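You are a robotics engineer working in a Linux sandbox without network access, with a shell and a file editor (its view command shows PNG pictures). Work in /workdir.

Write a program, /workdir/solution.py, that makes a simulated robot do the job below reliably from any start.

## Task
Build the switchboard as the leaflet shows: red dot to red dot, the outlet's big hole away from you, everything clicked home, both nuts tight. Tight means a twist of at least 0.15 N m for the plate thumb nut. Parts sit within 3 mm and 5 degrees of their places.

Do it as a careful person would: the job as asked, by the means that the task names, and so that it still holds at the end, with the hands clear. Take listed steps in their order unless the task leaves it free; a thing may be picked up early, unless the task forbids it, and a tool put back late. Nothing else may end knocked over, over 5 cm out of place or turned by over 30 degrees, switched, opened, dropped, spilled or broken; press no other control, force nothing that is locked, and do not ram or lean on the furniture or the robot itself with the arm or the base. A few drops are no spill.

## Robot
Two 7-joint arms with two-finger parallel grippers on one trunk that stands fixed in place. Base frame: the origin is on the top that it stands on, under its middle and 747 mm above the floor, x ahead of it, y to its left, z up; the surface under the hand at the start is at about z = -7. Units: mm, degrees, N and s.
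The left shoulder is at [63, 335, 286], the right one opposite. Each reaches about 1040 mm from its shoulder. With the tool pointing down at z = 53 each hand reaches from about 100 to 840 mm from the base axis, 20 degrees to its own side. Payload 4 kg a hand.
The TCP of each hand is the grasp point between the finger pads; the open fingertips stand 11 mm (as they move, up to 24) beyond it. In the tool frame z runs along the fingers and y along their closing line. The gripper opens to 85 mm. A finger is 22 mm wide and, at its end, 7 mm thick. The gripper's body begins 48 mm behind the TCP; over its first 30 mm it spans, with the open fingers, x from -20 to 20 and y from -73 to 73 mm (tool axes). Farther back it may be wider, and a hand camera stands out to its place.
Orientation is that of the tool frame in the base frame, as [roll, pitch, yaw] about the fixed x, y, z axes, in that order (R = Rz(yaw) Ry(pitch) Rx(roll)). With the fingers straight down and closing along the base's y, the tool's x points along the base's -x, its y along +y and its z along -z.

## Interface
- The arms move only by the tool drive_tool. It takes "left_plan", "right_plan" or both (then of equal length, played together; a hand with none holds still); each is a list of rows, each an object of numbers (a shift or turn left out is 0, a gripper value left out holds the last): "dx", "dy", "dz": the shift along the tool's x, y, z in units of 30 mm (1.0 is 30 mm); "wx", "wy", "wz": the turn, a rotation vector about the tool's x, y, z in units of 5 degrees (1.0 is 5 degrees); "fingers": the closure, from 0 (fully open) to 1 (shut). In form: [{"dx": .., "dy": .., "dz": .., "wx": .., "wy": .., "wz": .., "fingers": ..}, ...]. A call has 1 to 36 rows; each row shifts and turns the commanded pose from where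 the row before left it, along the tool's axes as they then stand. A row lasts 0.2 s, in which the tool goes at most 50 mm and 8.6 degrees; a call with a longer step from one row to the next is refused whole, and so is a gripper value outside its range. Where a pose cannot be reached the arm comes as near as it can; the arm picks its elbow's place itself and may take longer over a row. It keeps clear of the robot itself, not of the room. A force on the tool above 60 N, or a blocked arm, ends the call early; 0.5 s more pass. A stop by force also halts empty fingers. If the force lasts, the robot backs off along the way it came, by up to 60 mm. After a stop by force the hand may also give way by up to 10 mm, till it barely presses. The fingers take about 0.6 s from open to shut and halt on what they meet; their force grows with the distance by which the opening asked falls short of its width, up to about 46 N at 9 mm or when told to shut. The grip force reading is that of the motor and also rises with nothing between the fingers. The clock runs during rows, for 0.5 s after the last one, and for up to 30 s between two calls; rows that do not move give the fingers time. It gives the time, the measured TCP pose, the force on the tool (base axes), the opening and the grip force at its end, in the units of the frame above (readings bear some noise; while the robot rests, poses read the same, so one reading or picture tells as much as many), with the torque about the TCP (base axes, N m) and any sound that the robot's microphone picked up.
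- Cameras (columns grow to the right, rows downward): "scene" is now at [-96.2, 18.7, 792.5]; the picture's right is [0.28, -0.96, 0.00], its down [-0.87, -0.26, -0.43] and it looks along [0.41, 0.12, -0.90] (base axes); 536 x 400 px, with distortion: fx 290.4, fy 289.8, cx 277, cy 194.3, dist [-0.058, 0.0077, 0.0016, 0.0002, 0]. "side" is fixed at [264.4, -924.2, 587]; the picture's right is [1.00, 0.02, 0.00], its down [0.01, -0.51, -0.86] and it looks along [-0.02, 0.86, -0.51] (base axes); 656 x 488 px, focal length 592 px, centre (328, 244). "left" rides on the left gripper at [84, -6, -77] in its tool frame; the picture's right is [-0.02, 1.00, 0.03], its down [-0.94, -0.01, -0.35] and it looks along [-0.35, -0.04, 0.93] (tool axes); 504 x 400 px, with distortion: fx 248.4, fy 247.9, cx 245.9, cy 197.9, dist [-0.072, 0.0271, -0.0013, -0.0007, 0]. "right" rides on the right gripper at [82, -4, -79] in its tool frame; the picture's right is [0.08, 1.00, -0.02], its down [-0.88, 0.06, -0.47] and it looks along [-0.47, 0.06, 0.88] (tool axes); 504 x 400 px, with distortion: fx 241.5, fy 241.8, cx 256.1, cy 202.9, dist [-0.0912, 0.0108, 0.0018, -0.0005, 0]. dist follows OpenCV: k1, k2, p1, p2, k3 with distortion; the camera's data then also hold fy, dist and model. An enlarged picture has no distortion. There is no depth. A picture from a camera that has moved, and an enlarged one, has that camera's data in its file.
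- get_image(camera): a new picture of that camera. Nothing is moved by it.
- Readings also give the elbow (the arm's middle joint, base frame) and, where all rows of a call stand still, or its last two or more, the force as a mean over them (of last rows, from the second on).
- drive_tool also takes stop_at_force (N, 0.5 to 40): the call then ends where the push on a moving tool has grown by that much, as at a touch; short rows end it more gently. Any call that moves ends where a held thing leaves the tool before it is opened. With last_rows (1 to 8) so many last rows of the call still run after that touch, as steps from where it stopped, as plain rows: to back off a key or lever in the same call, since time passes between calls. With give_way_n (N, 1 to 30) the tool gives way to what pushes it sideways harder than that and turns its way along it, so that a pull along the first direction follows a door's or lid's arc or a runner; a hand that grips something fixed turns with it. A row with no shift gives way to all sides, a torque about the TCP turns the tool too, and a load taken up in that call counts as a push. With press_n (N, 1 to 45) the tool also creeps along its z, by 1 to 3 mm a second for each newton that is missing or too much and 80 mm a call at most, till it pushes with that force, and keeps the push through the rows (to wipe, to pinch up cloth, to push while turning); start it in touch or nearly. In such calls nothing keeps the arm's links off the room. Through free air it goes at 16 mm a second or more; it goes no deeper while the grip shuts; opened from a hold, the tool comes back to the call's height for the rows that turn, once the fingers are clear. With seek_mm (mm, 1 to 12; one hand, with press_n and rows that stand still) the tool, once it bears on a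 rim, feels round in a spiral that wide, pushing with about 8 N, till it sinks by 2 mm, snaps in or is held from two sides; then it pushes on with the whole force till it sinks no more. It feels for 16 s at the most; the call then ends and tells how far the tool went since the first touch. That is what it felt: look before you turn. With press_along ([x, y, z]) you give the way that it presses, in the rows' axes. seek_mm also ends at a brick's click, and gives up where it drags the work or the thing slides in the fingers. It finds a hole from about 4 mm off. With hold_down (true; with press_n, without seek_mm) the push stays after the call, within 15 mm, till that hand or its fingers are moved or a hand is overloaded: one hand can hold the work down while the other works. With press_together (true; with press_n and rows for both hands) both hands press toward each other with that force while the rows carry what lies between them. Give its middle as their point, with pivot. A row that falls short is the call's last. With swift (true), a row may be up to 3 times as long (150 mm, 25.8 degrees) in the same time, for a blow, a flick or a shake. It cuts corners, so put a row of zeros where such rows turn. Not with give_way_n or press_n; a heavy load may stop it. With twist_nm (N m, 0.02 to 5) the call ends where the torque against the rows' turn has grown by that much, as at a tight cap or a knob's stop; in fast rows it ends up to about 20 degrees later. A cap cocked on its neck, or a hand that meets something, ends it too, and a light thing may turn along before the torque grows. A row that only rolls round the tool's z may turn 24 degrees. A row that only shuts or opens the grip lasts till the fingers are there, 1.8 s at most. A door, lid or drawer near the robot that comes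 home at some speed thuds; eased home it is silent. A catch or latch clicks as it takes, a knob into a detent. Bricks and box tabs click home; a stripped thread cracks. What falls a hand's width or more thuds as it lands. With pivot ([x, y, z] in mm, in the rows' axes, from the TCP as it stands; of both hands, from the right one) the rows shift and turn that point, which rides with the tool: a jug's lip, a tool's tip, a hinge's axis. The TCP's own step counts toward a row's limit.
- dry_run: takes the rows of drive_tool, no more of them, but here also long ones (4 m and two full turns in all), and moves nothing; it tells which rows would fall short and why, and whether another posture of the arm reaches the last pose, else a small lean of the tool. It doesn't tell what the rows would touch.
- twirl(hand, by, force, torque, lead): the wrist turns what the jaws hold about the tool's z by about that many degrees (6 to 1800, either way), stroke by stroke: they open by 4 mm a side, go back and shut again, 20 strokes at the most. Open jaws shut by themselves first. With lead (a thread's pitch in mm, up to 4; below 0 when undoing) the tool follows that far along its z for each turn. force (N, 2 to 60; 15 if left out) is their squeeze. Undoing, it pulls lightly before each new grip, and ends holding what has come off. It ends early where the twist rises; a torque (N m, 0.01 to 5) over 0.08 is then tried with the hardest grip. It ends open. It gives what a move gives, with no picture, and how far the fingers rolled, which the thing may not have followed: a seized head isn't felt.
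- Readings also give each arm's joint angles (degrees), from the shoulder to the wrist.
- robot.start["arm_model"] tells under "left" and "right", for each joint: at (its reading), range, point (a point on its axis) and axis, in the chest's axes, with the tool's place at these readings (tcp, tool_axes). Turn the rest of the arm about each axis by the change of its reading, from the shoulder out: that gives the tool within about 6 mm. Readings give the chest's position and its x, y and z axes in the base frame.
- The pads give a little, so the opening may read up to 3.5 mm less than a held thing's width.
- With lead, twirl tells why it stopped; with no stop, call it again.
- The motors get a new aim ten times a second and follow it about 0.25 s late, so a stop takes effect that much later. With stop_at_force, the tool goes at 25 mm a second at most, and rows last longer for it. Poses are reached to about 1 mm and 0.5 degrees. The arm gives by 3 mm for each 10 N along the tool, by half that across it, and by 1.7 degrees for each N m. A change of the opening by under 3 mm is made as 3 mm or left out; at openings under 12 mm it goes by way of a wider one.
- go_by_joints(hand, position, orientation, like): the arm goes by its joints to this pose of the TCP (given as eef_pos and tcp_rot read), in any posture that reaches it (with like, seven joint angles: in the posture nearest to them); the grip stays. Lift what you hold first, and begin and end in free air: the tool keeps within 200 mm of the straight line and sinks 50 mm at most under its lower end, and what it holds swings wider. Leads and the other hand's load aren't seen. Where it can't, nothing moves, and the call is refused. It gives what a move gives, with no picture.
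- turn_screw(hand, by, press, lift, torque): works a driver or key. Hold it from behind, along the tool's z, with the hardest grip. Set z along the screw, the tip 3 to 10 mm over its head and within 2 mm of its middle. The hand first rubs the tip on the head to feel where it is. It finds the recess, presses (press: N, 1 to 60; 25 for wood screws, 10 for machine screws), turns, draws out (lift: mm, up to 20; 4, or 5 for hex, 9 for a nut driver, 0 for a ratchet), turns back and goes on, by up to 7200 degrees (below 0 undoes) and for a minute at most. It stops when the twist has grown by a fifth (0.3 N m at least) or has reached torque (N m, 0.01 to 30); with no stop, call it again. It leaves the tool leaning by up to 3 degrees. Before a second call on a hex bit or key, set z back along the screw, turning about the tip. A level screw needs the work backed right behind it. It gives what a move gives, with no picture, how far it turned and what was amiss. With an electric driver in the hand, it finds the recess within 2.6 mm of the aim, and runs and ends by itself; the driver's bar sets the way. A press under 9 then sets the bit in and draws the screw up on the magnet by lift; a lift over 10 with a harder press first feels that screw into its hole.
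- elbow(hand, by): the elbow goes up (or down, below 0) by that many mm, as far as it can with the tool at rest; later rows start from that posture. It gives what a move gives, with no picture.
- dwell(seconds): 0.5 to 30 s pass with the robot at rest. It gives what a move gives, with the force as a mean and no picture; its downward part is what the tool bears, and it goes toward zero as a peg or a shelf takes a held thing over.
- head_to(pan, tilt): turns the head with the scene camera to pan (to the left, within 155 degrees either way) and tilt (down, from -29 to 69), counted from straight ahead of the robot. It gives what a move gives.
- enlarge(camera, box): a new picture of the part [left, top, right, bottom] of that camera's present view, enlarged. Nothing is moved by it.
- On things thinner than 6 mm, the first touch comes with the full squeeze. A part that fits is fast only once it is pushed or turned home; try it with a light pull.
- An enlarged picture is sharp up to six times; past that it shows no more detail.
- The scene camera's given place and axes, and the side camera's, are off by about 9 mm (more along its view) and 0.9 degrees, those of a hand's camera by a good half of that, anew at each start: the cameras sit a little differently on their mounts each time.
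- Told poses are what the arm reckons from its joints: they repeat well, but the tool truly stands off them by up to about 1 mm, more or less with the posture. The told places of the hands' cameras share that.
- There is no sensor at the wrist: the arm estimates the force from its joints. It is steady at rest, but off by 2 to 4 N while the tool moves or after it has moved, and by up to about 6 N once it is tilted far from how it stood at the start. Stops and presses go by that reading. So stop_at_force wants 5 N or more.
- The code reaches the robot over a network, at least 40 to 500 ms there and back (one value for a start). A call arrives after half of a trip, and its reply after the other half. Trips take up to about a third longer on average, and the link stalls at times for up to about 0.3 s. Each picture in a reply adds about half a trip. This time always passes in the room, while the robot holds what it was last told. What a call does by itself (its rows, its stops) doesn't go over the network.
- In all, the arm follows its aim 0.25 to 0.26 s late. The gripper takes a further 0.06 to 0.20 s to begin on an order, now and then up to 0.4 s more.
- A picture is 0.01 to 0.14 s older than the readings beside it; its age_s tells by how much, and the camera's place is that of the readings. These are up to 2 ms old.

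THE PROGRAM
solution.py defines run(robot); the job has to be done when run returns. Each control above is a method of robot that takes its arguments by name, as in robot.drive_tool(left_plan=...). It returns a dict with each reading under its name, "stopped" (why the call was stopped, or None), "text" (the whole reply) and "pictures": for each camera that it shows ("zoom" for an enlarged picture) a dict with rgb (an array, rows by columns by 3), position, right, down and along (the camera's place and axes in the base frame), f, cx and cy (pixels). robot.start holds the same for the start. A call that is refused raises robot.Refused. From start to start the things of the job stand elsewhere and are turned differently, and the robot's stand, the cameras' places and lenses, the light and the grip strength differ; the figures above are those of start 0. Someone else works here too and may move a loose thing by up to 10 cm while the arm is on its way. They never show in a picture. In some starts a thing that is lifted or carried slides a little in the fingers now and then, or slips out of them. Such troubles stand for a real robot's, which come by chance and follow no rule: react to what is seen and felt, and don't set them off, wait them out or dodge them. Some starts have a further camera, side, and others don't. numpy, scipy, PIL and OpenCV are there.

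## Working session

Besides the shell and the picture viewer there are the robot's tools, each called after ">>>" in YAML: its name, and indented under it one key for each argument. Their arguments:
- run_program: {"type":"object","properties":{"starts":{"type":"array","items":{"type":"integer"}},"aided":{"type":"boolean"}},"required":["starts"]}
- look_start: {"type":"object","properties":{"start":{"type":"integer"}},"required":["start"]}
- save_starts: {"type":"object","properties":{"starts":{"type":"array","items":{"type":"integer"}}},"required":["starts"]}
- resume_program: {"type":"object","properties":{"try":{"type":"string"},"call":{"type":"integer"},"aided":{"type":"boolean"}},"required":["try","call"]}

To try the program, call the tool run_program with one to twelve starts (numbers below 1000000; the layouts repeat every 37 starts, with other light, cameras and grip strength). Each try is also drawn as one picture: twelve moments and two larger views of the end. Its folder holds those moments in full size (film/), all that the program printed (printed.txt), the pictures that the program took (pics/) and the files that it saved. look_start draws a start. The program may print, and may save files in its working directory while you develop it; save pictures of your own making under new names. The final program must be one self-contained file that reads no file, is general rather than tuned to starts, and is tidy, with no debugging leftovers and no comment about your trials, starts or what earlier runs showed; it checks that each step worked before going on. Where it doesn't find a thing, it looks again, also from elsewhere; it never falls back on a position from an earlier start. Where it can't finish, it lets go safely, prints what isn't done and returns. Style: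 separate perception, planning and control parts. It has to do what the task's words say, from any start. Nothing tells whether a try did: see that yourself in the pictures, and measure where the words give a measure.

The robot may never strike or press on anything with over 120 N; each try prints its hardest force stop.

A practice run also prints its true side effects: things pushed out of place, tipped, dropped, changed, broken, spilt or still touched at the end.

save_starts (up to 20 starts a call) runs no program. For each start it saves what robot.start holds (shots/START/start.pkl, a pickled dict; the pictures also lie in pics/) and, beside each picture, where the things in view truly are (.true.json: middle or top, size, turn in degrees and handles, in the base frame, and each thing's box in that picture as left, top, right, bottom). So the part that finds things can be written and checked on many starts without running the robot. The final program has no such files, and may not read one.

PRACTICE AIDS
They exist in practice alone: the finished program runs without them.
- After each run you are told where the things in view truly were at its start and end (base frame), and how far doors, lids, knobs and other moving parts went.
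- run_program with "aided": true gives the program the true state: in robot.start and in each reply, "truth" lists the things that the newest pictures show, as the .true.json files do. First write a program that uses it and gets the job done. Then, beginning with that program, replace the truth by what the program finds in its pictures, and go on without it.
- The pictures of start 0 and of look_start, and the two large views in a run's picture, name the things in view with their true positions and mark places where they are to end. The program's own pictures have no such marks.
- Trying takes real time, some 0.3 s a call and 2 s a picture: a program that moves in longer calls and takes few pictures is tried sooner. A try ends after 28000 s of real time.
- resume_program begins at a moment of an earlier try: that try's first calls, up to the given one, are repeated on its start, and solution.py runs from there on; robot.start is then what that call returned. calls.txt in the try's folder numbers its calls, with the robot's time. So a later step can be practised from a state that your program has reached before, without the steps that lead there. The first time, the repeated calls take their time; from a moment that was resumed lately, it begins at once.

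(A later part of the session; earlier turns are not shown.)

View /workdir/tmp/m.png

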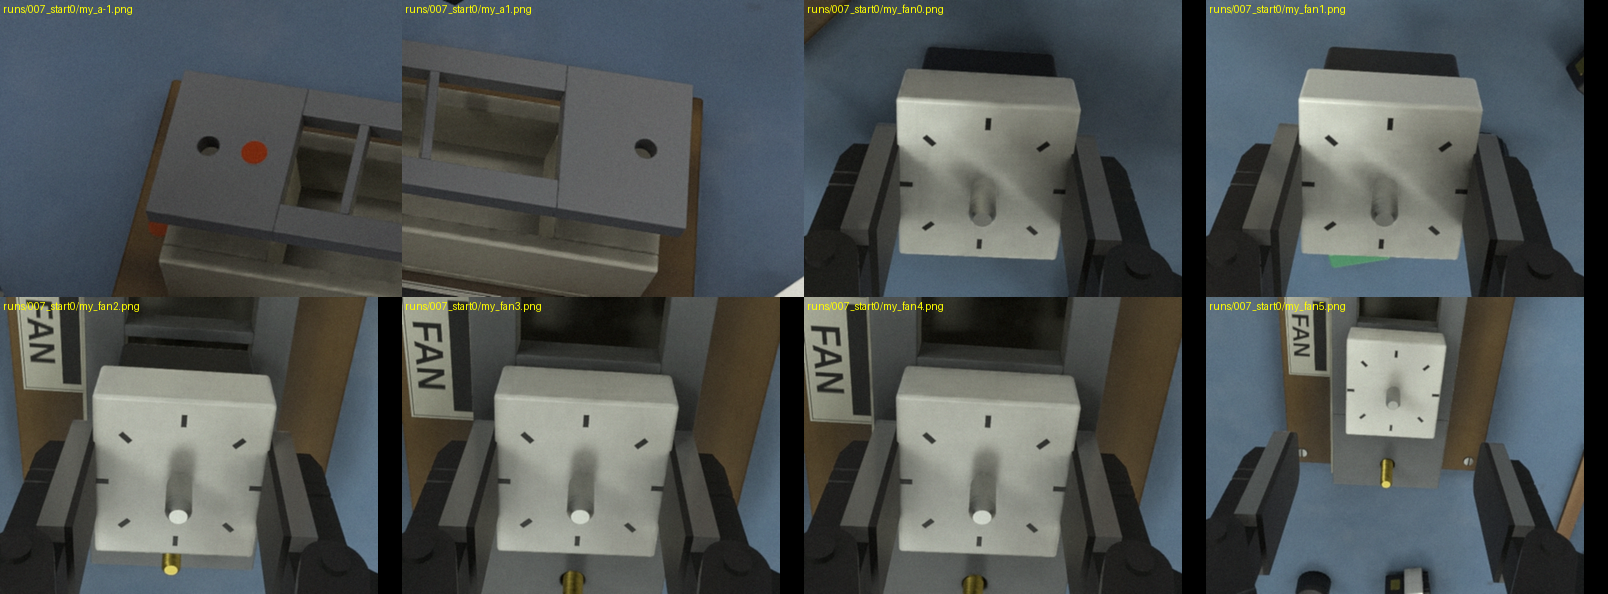

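```bash
cd /workdir && ls -la . src dev runs && wc -l src/*.py dev/*.py
```

```text
.:
total 76
drwxr-xr-x  9 agent agent  4096 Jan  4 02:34 .
drwxr-xr-x 22 root  root   4096 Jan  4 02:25 ..
drwxr-xr-x  2 agent agent  4096 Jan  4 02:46 dev
drwxr-xr-x  2 agent agent  4096 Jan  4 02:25 pics
drwxr-xr-x 10 agent agent  4096 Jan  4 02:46 runs
drwxr-xr-x 22 agent agent  4096 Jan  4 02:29 shots
-rw-r--r--  1 agent agent 34162 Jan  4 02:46 solution.py
drwxr-xr-x  2 agent agent  4096 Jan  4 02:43 src
drwxr-xr-x  3 agent agent  4096 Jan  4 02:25 start0
drwxr-xr-x  2 agent agent  4096 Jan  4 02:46 tmp

dev:
total 64
drwxr-xr-x 2 agent agent 4096 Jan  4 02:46 .
drwxr-xr-x 9 agent agent 4096 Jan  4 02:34 ..
-rw-r--r-- 1 agent agent 4604 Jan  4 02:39 base0.py
-rw-r--r-- 1 agent agent 2337 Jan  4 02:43 data.py
-rw-r--r-- 1 agent agent 1471 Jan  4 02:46 exp.py
-rw-r--r-- 1 agent agent  715 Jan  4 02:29 mont.py
-rw-r--r-- 1 agent agent 1951 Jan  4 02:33 t1.py
-rw-r--r-- 1 agent agent  841 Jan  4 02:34 t2.py
-rw-r--r-- 1 agent agent  735 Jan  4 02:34 t3.py
-rw-r--r-- 1 agent agent  838 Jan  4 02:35 t4.py
-rw-r--r-- 1 agent agent  716 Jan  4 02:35 t5.py
-rw-r--r-- 1 agent agent  812 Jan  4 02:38 t6.py
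-rw-r--r-- 1 agent agent 2020 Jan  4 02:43 t7.py
-rw-r--r-- 1 agent agent 2856 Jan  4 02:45 t8.py
-rw-r--r-- 1 agent agent 1626 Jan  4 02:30 tab.py

runs:
total 40
drwxr-xr-x 10 agent agent 4096 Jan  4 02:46 .
drwxr-xr-x  9 agent agent 4096 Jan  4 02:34 ..
drwxr-xr-x  4 agent agent 4096 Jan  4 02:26 001_start0
drwxr-xr-x  4 agent agent 4096 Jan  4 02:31 003_start0
drwxr-xr-x  4 agent agent 4096 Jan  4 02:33 004_start0
drwxr-xr-x  4 agent agent 4096 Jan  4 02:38 005_start0
drwxr-xr-x  4 agent agent 4096 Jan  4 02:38 005_start5
drwxr-xr-x  4 agent agent 4096 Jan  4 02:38 005_start6
drwxr-xr-x  4 agent agent 4096 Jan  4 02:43 006_start0
drwxr-xr-x  4 agent agent 4096 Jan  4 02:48 007_start0

src:
total 44
drwxr-xr-x 2 agent agent 4096 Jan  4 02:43 .
drwxr-xr-x 9 agent agent 4096 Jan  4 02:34 ..
-rw-r--r-- 1 agent agent 2223 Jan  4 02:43 a_head.py
-rw-r--r-- 1 agent agent 2624 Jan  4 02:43 b_solid.py
-rw-r--r-- 1 agent agent 5151 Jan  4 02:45 c_view.py
-rw-r--r-- 1 agent agent 3474 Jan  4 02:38 d_calib.py
-rw-r--r-- 1 agent agent 7181 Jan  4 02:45 e_fit.py
-rw-r--r-- 1 agent agent 5458 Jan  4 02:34 k_kin.py
   86 src/a_head.py
   59 src/b_solid.py
  113 src/c_view.py
   68 src/d_calib.py
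  130 src/e_fit.py
  104 src/k_kin.py
   86 dev/base0.py
   40 dev/data.py
   28 dev/exp.py
   15 dev/mont.py
   27 dev/t1.py
   15 dev/t2.py
   12 dev/t3.py
   12 dev/t4.py
   14 dev/t5.py
   15 dev/t6.py
   22 dev/t7.py
   31 dev/t8.py
   25 dev/tab.py
  902 total
```

```bash
cd /workdir && cat src/a_head.py src/b_solid.py src/c_view.py
```

```text
"""Builds the modular switchboard with two arms.

Layout of this file: geometry helpers, the shapes of the parts, perception,
planning, control, and last the job itself. Units are mm, degrees and N.
"""
import functools
import itertools

import cv2
import numpy as np
from scipy import ndimage
from scipy.optimize import least_squares
from scipy.spatial import ConvexHull
from scipy.spatial.transform import Rotation

HANDS = ("left", "right")


# =============================================================================
# Geometry helpers. A pose is a 4 x 4 matrix.
# =============================================================================

def shift(x=0.0, y=0.0, z=0.0):
    pose = np.eye(4)
    pose[:3, 3] = x, y, z
    return pose


def turn(x=0.0, y=0.0, z=0.0):
    """Pose of a rotation vector."""
    pose = np.eye(4)
    pose[:3, :3] = cv2.Rodrigues(np.radians([x, y, z], dtype=float))[0]
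    return pose


def turn_of(pose):
    """Rotation vector of a pose."""
    return Rotation.from_matrix(pose[..., :3, :3]).as_rotvec(degrees=True)


def inverse(pose):
    return np.linalg.inv(pose)


def apply(pose, points):
    return np.asarray(points, float) @ pose[:3, :3].T + pose[:3, 3]


def norm(vectors):
    return np.linalg.norm(vectors, axis=-1)


def unit(vectors):
    return vectors / np.maximum(norm(vectors), 1e-9)[..., None]


def wrap(angle, period=360.0):
    return (angle + period / 2) % period - period / 2


def heading(vector):
    return np.degrees(np.arctan2(vector[1], vector[0]))


def angle_between(a, b):
    return np.degrees(np.arccos(np.clip(np.sum(unit(a) * unit(b), axis=-1), -1, 1)))


def gap(a, b):
    """Distance and angle between two poses."""
    return norm(a[:3, 3] - b[:3, 3]), norm(turn_of(inverse(a) @ b))


def blend(a, b, share):
    """The pose that share of the way from a to b."""
    pose = a @ turn(*(turn_of(inverse(a) @ b) * share))
    pose[:3, 3] = a[:3, 3] + (b[:3, 3] - a[:3, 3]) * share
    return pose


def pointing_down(point, azimuth, lean=0.0):
    """Tool pose with the camera's side toward azimuth; a lean above 0 raises that side."""
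    return shift(*point) @ turn(z=azimuth) @ turn(x=180) @ turn(y=lean)


UP = np.array([0.0, 0.0, 1.0])


# =============================================================================
# Shapes
# =============================================================================

class Solid:
    """A convex piece of one colour. Edges are rounded by `fillet`; `creases` are sharp edges."""

    def __init__(self, corners, colour, fillet=0.0, creases=()):
        self.corners = np.asarray(corners, float)
        self.colour, self.fillet, self.creases = colour, fillet, list(creases)
        self.core = self.corners - fillet * np.sign(self.corners - self.corners.mean(axis=0))

    def planes(self):
        return np.unique(ConvexHull(self.corners).equations.round(5), axis=0)

    def hit(self, eye, rays):
        """Distance along each ray to the solid (inf for a miss) and the face's normal."""
        slope = rays @ self.planes[:, :3].T
        reach = -(self.planes[:, :3] @ eye + self.planes[:, 3]) / np.where(slope == 0, 1e-12, slope)
        entry = np.where(slope < 0, reach, -np.inf)
        near, far = entry.max(axis=1), np.where(slope >= 0, reach, np.inf).min(axis=1)
        return np.where((near < far) & (near > 0), near, np.inf), self.planes[entry.argmax(axis=1), :3]

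    def scaled(self, scale):
        return Solid(self.corners * scale, self.colour, self.fillet * scale, self.creases)


def block(x, y, z, colour, fillet=0.0, sharp=False):
    """A box; each extent is a (low, high) pair or a width about zero."""
    spans = [(-s / 2, s / 2) if np.isscalar(s) else s for s in (x, y, z)]
    creases = [(1, 3), (5, 7), (1, 5), (3, 7)] if sharp else ()
    return Solid(list(itertools.product(*spans)), colour, fillet, creases)


def turned(profile, colour, x=0.0, y=0.0):
    """A round piece from its (diameter, height) pairs."""
    angles = np.linspace(0, 2 * np.pi, 24, endpoint=False)
    return Solid([(x + d / 2 * np.cos(a), y + d / 2 * np.sin(a), z) for d, z in profile for a in angles], colour)


def spot(diameter, x, y, z, colour):
    return turned([(diameter, z - 0.05), (diameter, z + 0.05)], colour, x, y)


def tip_reach(width):
    """How far the fingertips stand beyond the TCP at this opening."""
    return np.sqrt(56.0 ** 2 - (width / 2 - 6.5) ** 2) - 31.9


@functools.cache
def finger_shape(width):
    """The two fingers in the tool frame."""
    tip, half = tip_reach(width), width / 2
    return [block(depth, sorted((side * (half + inner), side * (half + outer))), (tip - back, tip - front), "dark")
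            for side in (-1, 1)
            for depth, inner, outer, front, back in ((24, 0, 8, -1, 39), (18, 6, 15, 5, 40), (42, 0, 32, 35, 60))]


# =============================================================================
# Perception
# =============================================================================

class View:
    """One picture with its camera."""

    def __init__(self, picture, correction=None):
        self.rgb = picture["rgb"]
        self.told = shift(*picture["position"])
        axes = np.array([picture["right"], picture["down"], picture["along"]]).T
        self.told[:3, :3] = Rotation.from_matrix(axes).as_matrix()
        self.pose = self.told if correction is None else self.told @ correction
        self.focal = np.array([picture["f"], picture.get("fy", picture["f"])], float)
        self.centre = np.array([picture["cx"], picture["cy"]], float) - 0.5
        self.dist = picture.get("dist")
        self.size = np.array(self.rgb.shape[1::-1])
        self.clear = np.ones(self.rgb.shape[:2], bool)
        self.others = []
        self._colours = None

    @property
    def eye(self):
        return self.pose[:3, 3]

    @property
    def colours(self):
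        if self._colours is None:
            self._colours = Colours(self.rgb)
        return self._colours

    def depth(self, points):
        return (np.asarray(points, float) - self.eye) @ self.pose[:3, 2]

    def project(self, points):
        local = (np.asarray(points, float) - self.eye) @ self.pose[:3, :3]
        flat = local[..., :2] / np.maximum(local[..., 2:], 1.0)
        if self.dist is not None:
            r2 = np.minimum(np.sum(flat ** 2, axis=-1, keepdims=True), 2.5)
            flat = flat * (1 + self.dist[0] * r2 + self.dist[1] * r2 ** 2)
        return flat * self.focal + self.centre

    def rays(self, pixels):
        flat = (np.asarray(pixels, float) - self.centre) / self.focal
        return unit(np.concatenate([flat, np.ones_like(flat[..., :1])], -1) @ self.pose[:3, :3].T)

    def on_level(self, pixels, z):
        """The points at height z that these pixels show."""
        rays = self.rays(pixels)
        return self.eye + rays * ((z - self.eye[2]) / np.minimum(rays[..., 2:], -1e-3))

    def shows(self, pixels, border=0.0):
        """Which pixels lie in the picture and aren't covered by the robot."""
        inside = np.all((pixels >= border) & (pixels <= self.size - 1 - border), axis=-1)
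        return inside & self.pick(self.clear, pixels)

    def pick(self, image, pixels):
        index = np.clip(np.rint(pixels), 0, self.size - 1).astype(int)
        return image[index[..., 1], index[..., 0]]

    @staticmethod
    def sample(image, pixels):
        """Interpolates an image at a 2-D array of pixels."""
        pixels = np.clip(pixels, -9999, 9999).astype(np.float32)
        return cv2.remap(image, pixels[..., 0], pixels[..., 1], cv2.INTER_LINEAR,
                         borderMode=cv2.BORDER_REPLICATE)


class Colours:
    """Colour measures of a picture, relative to the blue table top."""

    def __init__(self, rgb):
        self.smooth = cv2.GaussianBlur(rgb.astype(np.float32), (0, 0), 1.0)
        self.opponent = cv2.transform(self.smooth, np.array([[1 / 3, 1 / 3, 1 / 3], [-1.2, 0, 1.2], [-0.6, 1.2, -0.6]]))
        logs = np.log(self.smooth + 12.0)
        self.level = logs.mean(axis=2)
        self.blue = logs[..., 2] - logs[..., 0]
        self.green = logs[..., 1] - (logs[..., 0] + logs[..., 2]) / 2
        bluish = (self.blue > 0.17) & (np.abs(self.green) < 0.25) & (self.level > 3.7)
        if bluish.sum() < 200:
            bluish = self.blue >= np.percentile(self.blue, 99)
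        self.table_blue, self.table_green, self.table_level = (
            float(np.median(channel[bluish])) for channel in (self.blue, self.green, self.level))
        self.table = ((self.blue > max(0.62 * self.table_blue, 0.12))
                      & (np.abs(self.green - self.table_green) < 0.09)
                      & (self.level > self.table_level - 0.75))


def level_grid(pose, x_range, y_range, step):
    """Points of a pose's x-y plane, as an array of rows along x by columns along y."""
    x, y = np.meshgrid(np.arange(*x_range, step), np.arange(*y_range, step), indexing="ij")
    return apply(pose, np.stack([x, y, np.zeros_like(x)], -1))


def find_board(view):
    """Rough pose and scale of the mounting board: a rectangle with table all round it."""
    step, best = 4.0, (0.0, None, None)
    solid = (~view.colours.table).astype(np.float32)
    for yaw in range(-24, 25, 2):
        points = level_grid(turn(z=yaw), (-100, 800), (-800, 800), step)
        plan = view.sample(solid, view.project(points))
        for scale in (0.91, 0.95, 1.0, 1.05, 1.09):
            inner = (np.array([425, 135]) * scale / step).astype(int) | 1
            outer = inner + 8
            within = cv2.boxFilter(plan, -1, tuple(inner), normalize=False)
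            ring = cv2.boxFilter(plan, -1, tuple(outer), normalize=False) - within
            score = 2 * within / inner.prod() - ring / (outer.prod() - inner.prod()) - 1
            at = np.unravel_index(score.argmax(), score.shape)
            if score[at] > best[0]:
                best = (score[at], shift(*points[at]) @ turn(z=yaw - 90), scale)
    return best
```

```bash
cd /workdir && cat src/d_calib.py src/e_fit.py src/k_kin.py
```

```text
def match_patch(image, patch, near, reach):
    """Sub-pixel corner (row, column) of a patch in an image, and how well it matches."""
    low = np.maximum(np.rint(near).astype(int) - reach, 0)
    window = image[low[0]:low[0] + patch.shape[0] + 2 * reach, low[1]:low[1] + patch.shape[1] + 2 * reach]
    if np.any(np.array(window.shape) < np.array(patch.shape) + 2):
        return near, 0.0
    score = cv2.matchTemplate(window, patch, cv2.TM_CCOEFF_NORMED)
    row, col = np.add(np.unravel_index(score[1:-1, 1:-1].argmax(), score[1:-1, 1:-1].shape), 1)
    offset = [peak_offset(*score[row - 1:row + 2, col]), peak_offset(*score[row, col - 1:col + 2])]
    return low + [row, col] + offset, score[row, col]


def peak_offset(before, peak, after):
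    return np.clip(0.5 * (before - after) / np.minimum(before - 2 * peak + after, -1e-9), -0.5, 0.5)


def track_lettering(views, correction, label):
    """Pixels of the same bits of the label's lettering in each view (NaN where not seen)."""
    step, side = 0.25, 48
    grid = level_grid(label, (-85, 85), (-55, 55), step)
    inks = []
    for view in views:
        view.pose = view.told @ correction
        pixels = view.project(grid)
        plan = view.sample(view.rgb.astype(np.float32).mean(axis=2), pixels)
        ink = cv2.morphologyEx(plan, cv2.MORPH_BLACKHAT, np.ones((13, 13), np.uint8))
        ink -= cv2.morphologyEx(ink, cv2.MORPH_OPEN, np.ones((45, 1), np.uint8))
        inks.append(cv2.GaussianBlur(ink * view.shows(pixels, 3), (0, 0), 1.2))
    inked = cv2.boxFilter(inks[0], -1, (side, 8 * side))[len(grid) // 2]
    start = np.array([len(grid) // 2 - 4 * side, np.argmax(inked[side:-side]) + side // 2])
    strip = inks[0][start[0]:start[0] + 8 * side, start[1]:start[1] + side]
    tracks = np.full((len(views), 8, 2), np.nan)
    for i, (view, ink) in enumerate(zip(views, inks)):
        found, _ = match_patch(ink, strip, start, 80)
        for k in range(8):
            corner, score = match_patch(ink, strip[k * side:(k + 1) * side], found + [k * side, 0], 10)
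            if score > 0.8:
                middle = grid[0, 0] + label[:3, :2] @ (corner + (side - 1) / 2) * step
                tracks[i, k] = view.project(middle)
    return tracks


def calibrate_camera(views, label):
    """The hand camera's true pose within its told one, from several views of the label.

    Returns that correction, the label's height and the remaining error in mm.
    """
    def correction_of(values):
        return shift(*values[:3]) @ turn(*values[3:6])

    def misfit(values):
        for view in views:
            view.pose = view.told @ correction_of(values)
        points = np.array([view.on_level(track, values[6]) for view, track in zip(views, tracks)])
        seen = np.isfinite(points[..., :1])
        middle = np.nansum(points, axis=0) / np.maximum(seen.sum(axis=0), 1)
        return np.append(np.nan_to_num(points - middle)[..., :2], values[:6] * [.1, .1, .1, 1, 1, 1])

    values = np.append(np.zeros(6), label[2, 3])
    for _ in range(2):
        tracks = track_lettering(views, correction_of(values), shift(z=values[6] - label[2, 3]) @ label)
        values = least_squares(misfit, values, loss="soft_l1", f_scale=0.5).x
    seen = np.isfinite(tracks[..., 0])
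    errors = norm(misfit(values)[:-6].reshape(len(views), -1, 2))[seen]
    enough = np.sum(seen.sum(axis=1) >= 3) >= 6
    return correction_of(values), values[6], np.percentile(errors, 90) if enough else np.inf


def first_hits(view, scene, pixels):
    """Colour, distance and face normal of what a scene of (pose, solids) shows at these pixels."""
    rays = view.rays(pixels)
    colour = np.full(len(rays), "table", dtype="U8")
    distance, normal = np.full(len(rays), np.inf), np.zeros_like(rays)
    for pose, solids in scene:
        eye, local = apply(inverse(pose), view.eye), rays @ pose[:3, :3]
        for solid in solids:
            reach, face = solid.hit(eye, local)
            nearer = reach < distance
            colour[nearer], distance[nearer] = solid.colour, reach[nearer]
            normal[nearer] = face[nearer] @ pose[:3, :3].T
    return colour, distance, normal


class Outline:
    """Points along the edges that a shape shows in a view, and where the picture has them."""

    SPACING = 7.0

    def __init__(self, view, pose, solids):
        self.view = view
        rows = []
        for index, solid in enumerate(solids):
            world = apply(pose, solid.core)
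            pixels, depths = view.project(world), view.depth(world)
            if depths.min() < 5:
                continue
            hull = cv2.convexHull(pixels.astype(np.float32), returnPoints=False)[:, 0]
            edges = {tuple(sorted(pair)) for pair in zip(hull, np.roll(hull, 1))} | set(solid.creases)
            for a, b in edges:
                count = min(int(norm(pixels[b] - pixels[a]) / self.SPACING + 0.75), 400)
                share = (np.arange(count) + 0.5) / max(count, 1)
                share = share * depths[a] / (share * depths[a] + (1 - share) * depths[b])
                normal = unit((pixels[b] - pixels[a])[::-1] * [1, -1])
                normal *= 1 if normal @ (pixels[a] - pixels.mean(axis=0)) >= 0 else -1
                points = solid.core[a] + share[:, None] * (solid.core[b] - solid.core[a])
                rows.append(np.column_stack([points, np.tile([*normal, solid.fillet, index, a, b], (count, 1)), share]))
        self.rows = np.vstack(rows) if rows else np.zeros((0, 10))
        self.keep(view.shows(self.pixels(pose), 4))
        self.keep(self._visible(pose, solids))
        self.found = self.pixels(pose)
        self.weight = np.zeros(len(self.rows))

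    def keep(self, which):
        self.rows = self.rows[which]

    def pixel_size(self, pose, scale=1.0):
        return self.view.depth(apply(pose, self.rows[:, :3] * scale)) / self.view.focal[0]

    def pixels(self, pose, scale=1.0):
        rounding = self.rows[:, 5] * scale / self.pixel_size(pose, scale)
        return self.view.project(apply(pose, self.rows[:, :3] * scale)) + self.rows[:, 3:5] * rounding[:, None]

    def _visible(self, pose, solids):
        """Edges that nothing hides and that part two colours or two differently lit faces."""
        scene = [(pose, solids)] + self.view.others
        pixels, normals = self.pixels(pose), self.rows[:, 3:5]
        beyond = 1.5 + 0.45 * self.rows[:, 5:6] / self.pixel_size(pose)[:, None]
        colour, distance, face = (np.split(values, 2) for values in first_hits(
            self.view, scene, np.vstack([pixels - 1.5 * normals, pixels + beyond * normals])))
        own = norm(apply(pose, self.rows[:, :3]) - self.view.eye)
        own_colour = np.array([solid.colour for solid in solids])[self.rows[:, 6].astype(int)]
        sharp = np.array([bool(solid.creases) for solid in solids])[self.rows[:, 6].astype(int)]
        unhidden = (colour[0] == own_colour) & (np.maximum(*distance) > own - 2.5)
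        return unhidden & ((colour[0] != colour[1]) | (sharp & (np.sum(face[0] * face[1], axis=1) < 0.5)))

    def search(self, pose, reach):
        """Looks across each edge, up to reach mm away, for the strongest step in colour."""
        if not len(self.rows):
            return
        pixels, normals = self.pixels(pose), self.rows[:, 3:5]
        span = int(max(reach / np.median(self.pixel_size(pose)), 3.0)) + 2
        offsets = np.arange(-span, span + 1.0)
        across = pixels[:, None] + normals[:, None] * offsets[:, None]
        along = (normals[:, ::-1] * [1, -1])[:, None]
        profile = np.mean([self.view.sample(self.view.colours.opponent, across + k * along) for k in (-3, -1, 1, 3)], axis=0)
        step = norm(profile[:, 2:] - profile[:, :-2])
        contrast = step / np.sqrt(profile[:, 1:-1, 0] + 20)
        peak = (step[:, 1:-1] >= step[:, :-2]) & (step[:, 1:-1] >= step[:, 2:])
        merit = peak * np.minimum(contrast[:, 1:-1], 1.5) * (1 - 0.6 * (offsets[2:-2] / span) ** 2)
        rows, best = np.arange(len(step)), merit.argmax(axis=1) + 1
        fine = peak_offset(step[rows, best - 1], step[rows, best], step[rows, best + 1])
        self.found = pixels + normals * (offsets[best + 1] + fine)[:, None]
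        self.weight = np.clip((merit.max(axis=1) - 0.2) / 0.6, 0, 1)

    def errors(self, pose, scale=1.0):
        """Distance in mm of each edge point from where it was found."""
        return np.sum((self.pixels(pose, scale) - self.found) * self.rows[:, 3:5], axis=1) * self.pixel_size(pose, scale)


class Fit:
    """A pose fitted to pictures; `support` is the share of the edges that they confirm."""

    def __init__(self, views, solids, pose, slack, reaches=(3.0, 1.5, 0.8), frame=None, scale_slack=0.0):
        """slack: how far (mm, degrees) the pose may shift along and turn about the axes of frame."""
        frame = shift(*pose[:3, 3]) if frame is None else frame
        within = inverse(frame) @ pose
        slack = np.append(slack, scale_slack)
        free = np.flatnonzero(slack)
        values = np.zeros(7)

        def pose_of(v):
            return frame @ shift(*v[:3]) @ turn(*v[3:6]) @ within

        def errors(v):
            return np.concatenate([o.errors(pose_of(v), (1 + v[6]) / drawn) for o in outlines])

        for reach in reaches:
            drawn = 1 + values[6]
            shape = [solid.scaled(drawn) for solid in solids] if values[6] else solids
            outlines = [Outline(view, pose_of(values), shape) for view in views]
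            for outline in outlines:
                outline.search(pose_of(values), reach)
            weight = np.concatenate([outline.weight for outline in outlines])
            size = np.concatenate([outline.pixel_size(pose_of(values)) for outline in outlines])
            start, error = values.copy(), errors(values)
            jacobian = np.column_stack([(errors(values + 1e-3 * np.eye(7)[i]) - error) / 1e-3 for i in free])
            for tolerance in np.geomspace(reach / 2, reach / 5, 8):
                left = error + jacobian @ (values - start)[free]
                trust = weight / (1 + (left / np.maximum(tolerance, 0.7 * size)) ** 2) ** 2 / (0.5 + 2 * size) ** 2
                normal = jacobian.T @ (jacobian * trust[:, None]) + np.diag(slack[free] ** -2.0)
                values[free] -= np.linalg.solve(normal, jacobian.T @ (trust * left) + values[free] / slack[free] ** 2)
        self.pose, self.scale = pose_of(values), 1 + values[6]
        self.outlines = outlines
        confirmed = (np.abs(errors(values)) < 0.25 + 1.2 * size) & (weight > 0.15)
        self.count = int(confirmed.sum())
        self.support = self.count / max(len(confirmed), 20)


class ArmModel:
    """Kinematics of one arm, from the model that the robot tells."""

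    SWIVELS = np.array([0.0, 15, -15, 30, -30, 45, -45])

    def __init__(self, model, chest):
        self.low, self.high = np.array(model["range"], float).T
        self.points, self.axes = np.zeros((7, 3)), np.zeros((7, 3))
        frame = chest.copy()
        for i, (point, axis) in enumerate(zip(np.array(model["point"]), np.array(model["axis"]))):
            self.points[i], self.axes[i] = apply(frame, point), unit(frame[:3, :3] @ axis)
            frame = frame @ shift(*point) @ turn(*(-axis * model["at"][i])) @ shift(*-point)
        tool = shift(*model["tcp"])
        tool[:3, :3] = Rotation.from_matrix(np.array(model["tool_axes"]).T).as_matrix()
        self.tool = frame @ tool
        self.shoulder = np.array([*self.points[0, :2], self.points[1, 2]])
        self.upper, self.fore = np.diff(self.points[[1, 3, 5], 2])
        self.hand = self.tool[2, 3] - self.points[5, 2]
        self.signs = np.sign(self.axes.sum(axis=1))

    def forward(self, joints):
        """Tool poses, joint points and joint axes for rows of joint angles."""
        joints = np.atleast_2d(joints)
        frame = np.tile(np.eye(4), (len(joints), 1, 1))
        step = frame.copy()
        points, axes = [], []
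        for point, axis, angle in zip(self.points, self.axes, joints.T):
            points.append(frame[:, :3, :3] @ point + frame[:, :3, 3])
            axes.append(frame[:, :3, :3] @ axis)
            step[:, :3, :3] = Rotation.from_rotvec(np.outer(angle, axis), degrees=True).as_matrix()
            step[:, :3, 3] = point - step[:, :3, :3] @ point
            frame = frame @ step
        return frame @ self.tool, np.stack(points, 1), np.stack(axes, 1)

    def refine(self, joints, poses, rounds=4):
        """Joint angles near the given ones that reach the poses, and whether they do."""
        joints = np.array(np.atleast_2d(joints), float)
        lever = 300.0
        for k in range(rounds + 1):
            tool, points, axes = self.forward(joints)
            error = np.hstack([poses[..., :3, 3] - tool[:, :3, 3],
                               lever * np.radians(turn_of(poses @ inverse(tool)))])
            if k == rounds:
                return joints, norm(error) < 1.0
            jacobian = np.concatenate([np.cross(axes, tool[:, None, :3, 3] - points), lever * axes], 2)
            normal = jacobian.transpose(0, 2, 1) @ jacobian + 50.0 * np.eye(6)
            joints += np.degrees(jacobian @ np.linalg.solve(normal, error[..., None]))[..., 0]

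    def margin(self, joints):
        """Degrees left to the nearest joint stop or to the stretched arm."""
        room = np.minimum(joints - self.low, self.high - joints)
        room[..., 3] = np.minimum(room[..., 3] * 2, (joints[..., 3] - 12) / 2)
        return room.min(axis=-1)

    def in_reach(self, pose):
        """Quick test of the wrist's distance from the shoulder."""
        span = norm(pose[:3, 3] - self.hand * pose[:3, 2] - self.shoulder)
        return 230 < span < self.upper + self.fore - 6

    def postures(self, pose, least_margin=2.0):
        """Elbow-up postures that reach a tool pose, the roomiest first."""
        if not self.in_reach(pose):
            return np.zeros((0, 7))
        reach = pose[:3, 3] - self.hand * pose[:3, 2] - self.shoulder
        span, along = norm(reach), unit(reach)
        foot = (self.upper ** 2 - self.fore ** 2 + span ** 2) / (2 * span)
        above = unit(UP - along * along[2])
        swivel = np.radians(self.SWIVELS)[:, None]
        out = above * np.cos(swivel) + np.cross(along, above) * np.sin(swivel)
        elbow = foot * along + np.sqrt(max(self.upper ** 2 - foot ** 2, 1.0)) * out
        upper, fore = unit(elbow), unit(reach - elbow)
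        hinge = unit(np.cross(upper, fore))
        upper_frame = np.stack([np.cross(hinge, upper), hinge, upper], 2)
        fore_frame = np.stack([np.cross(hinge, fore), hinge, fore], 2)
        wrist = fore_frame.transpose(0, 2, 1) @ pose[:3, :3] @ self.tool[:3, :3].T
        joints = np.column_stack([self._zyz(upper_frame), angle_between(upper, fore), self._zyz(wrist)])
        flipped = joints * [1, 1, 1, 1, 1, -1, 1] + [0, 0, 0, 0, 180, 0, 180]
        joints, reached = self.refine(np.vstack([joints, flipped]) * self.signs, pose)
        joints = wrap(joints)
        joints = joints[reached & (self.margin(joints) >= least_margin)]
        return joints[np.argsort(self.strain(joints))]

    def strain(self, joints):
        """How awkward postures are: near a stop, or with twisted links."""
        return (3 * np.maximum(0, 20 - self.margin(joints))
                + 0.15 * np.abs(joints[..., 2]) + 0.1 * np.abs(joints[..., 4]))

    def follow(self, joints, poses, least_margin=1.0):
        """The postures along a path of tool poses, or None where it can't be followed."""
        path = []
        for pose in poses:
            (joints,), (reached,) = self.refine(joints, pose, 3)
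            if not reached or self.margin(joints) < least_margin:
                return None
            path.append(joints)

    @staticmethod
    def _zyz(frames):
        return np.degrees(np.column_stack([np.arctan2(frames[:, 1, 2], frames[:, 0, 2]),
                                           np.arccos(np.clip(frames[:, 2, 2], -1, 1)),
                                           np.arctan2(frames[:, 2, 1], -frames[:, 2, 0])]))
```

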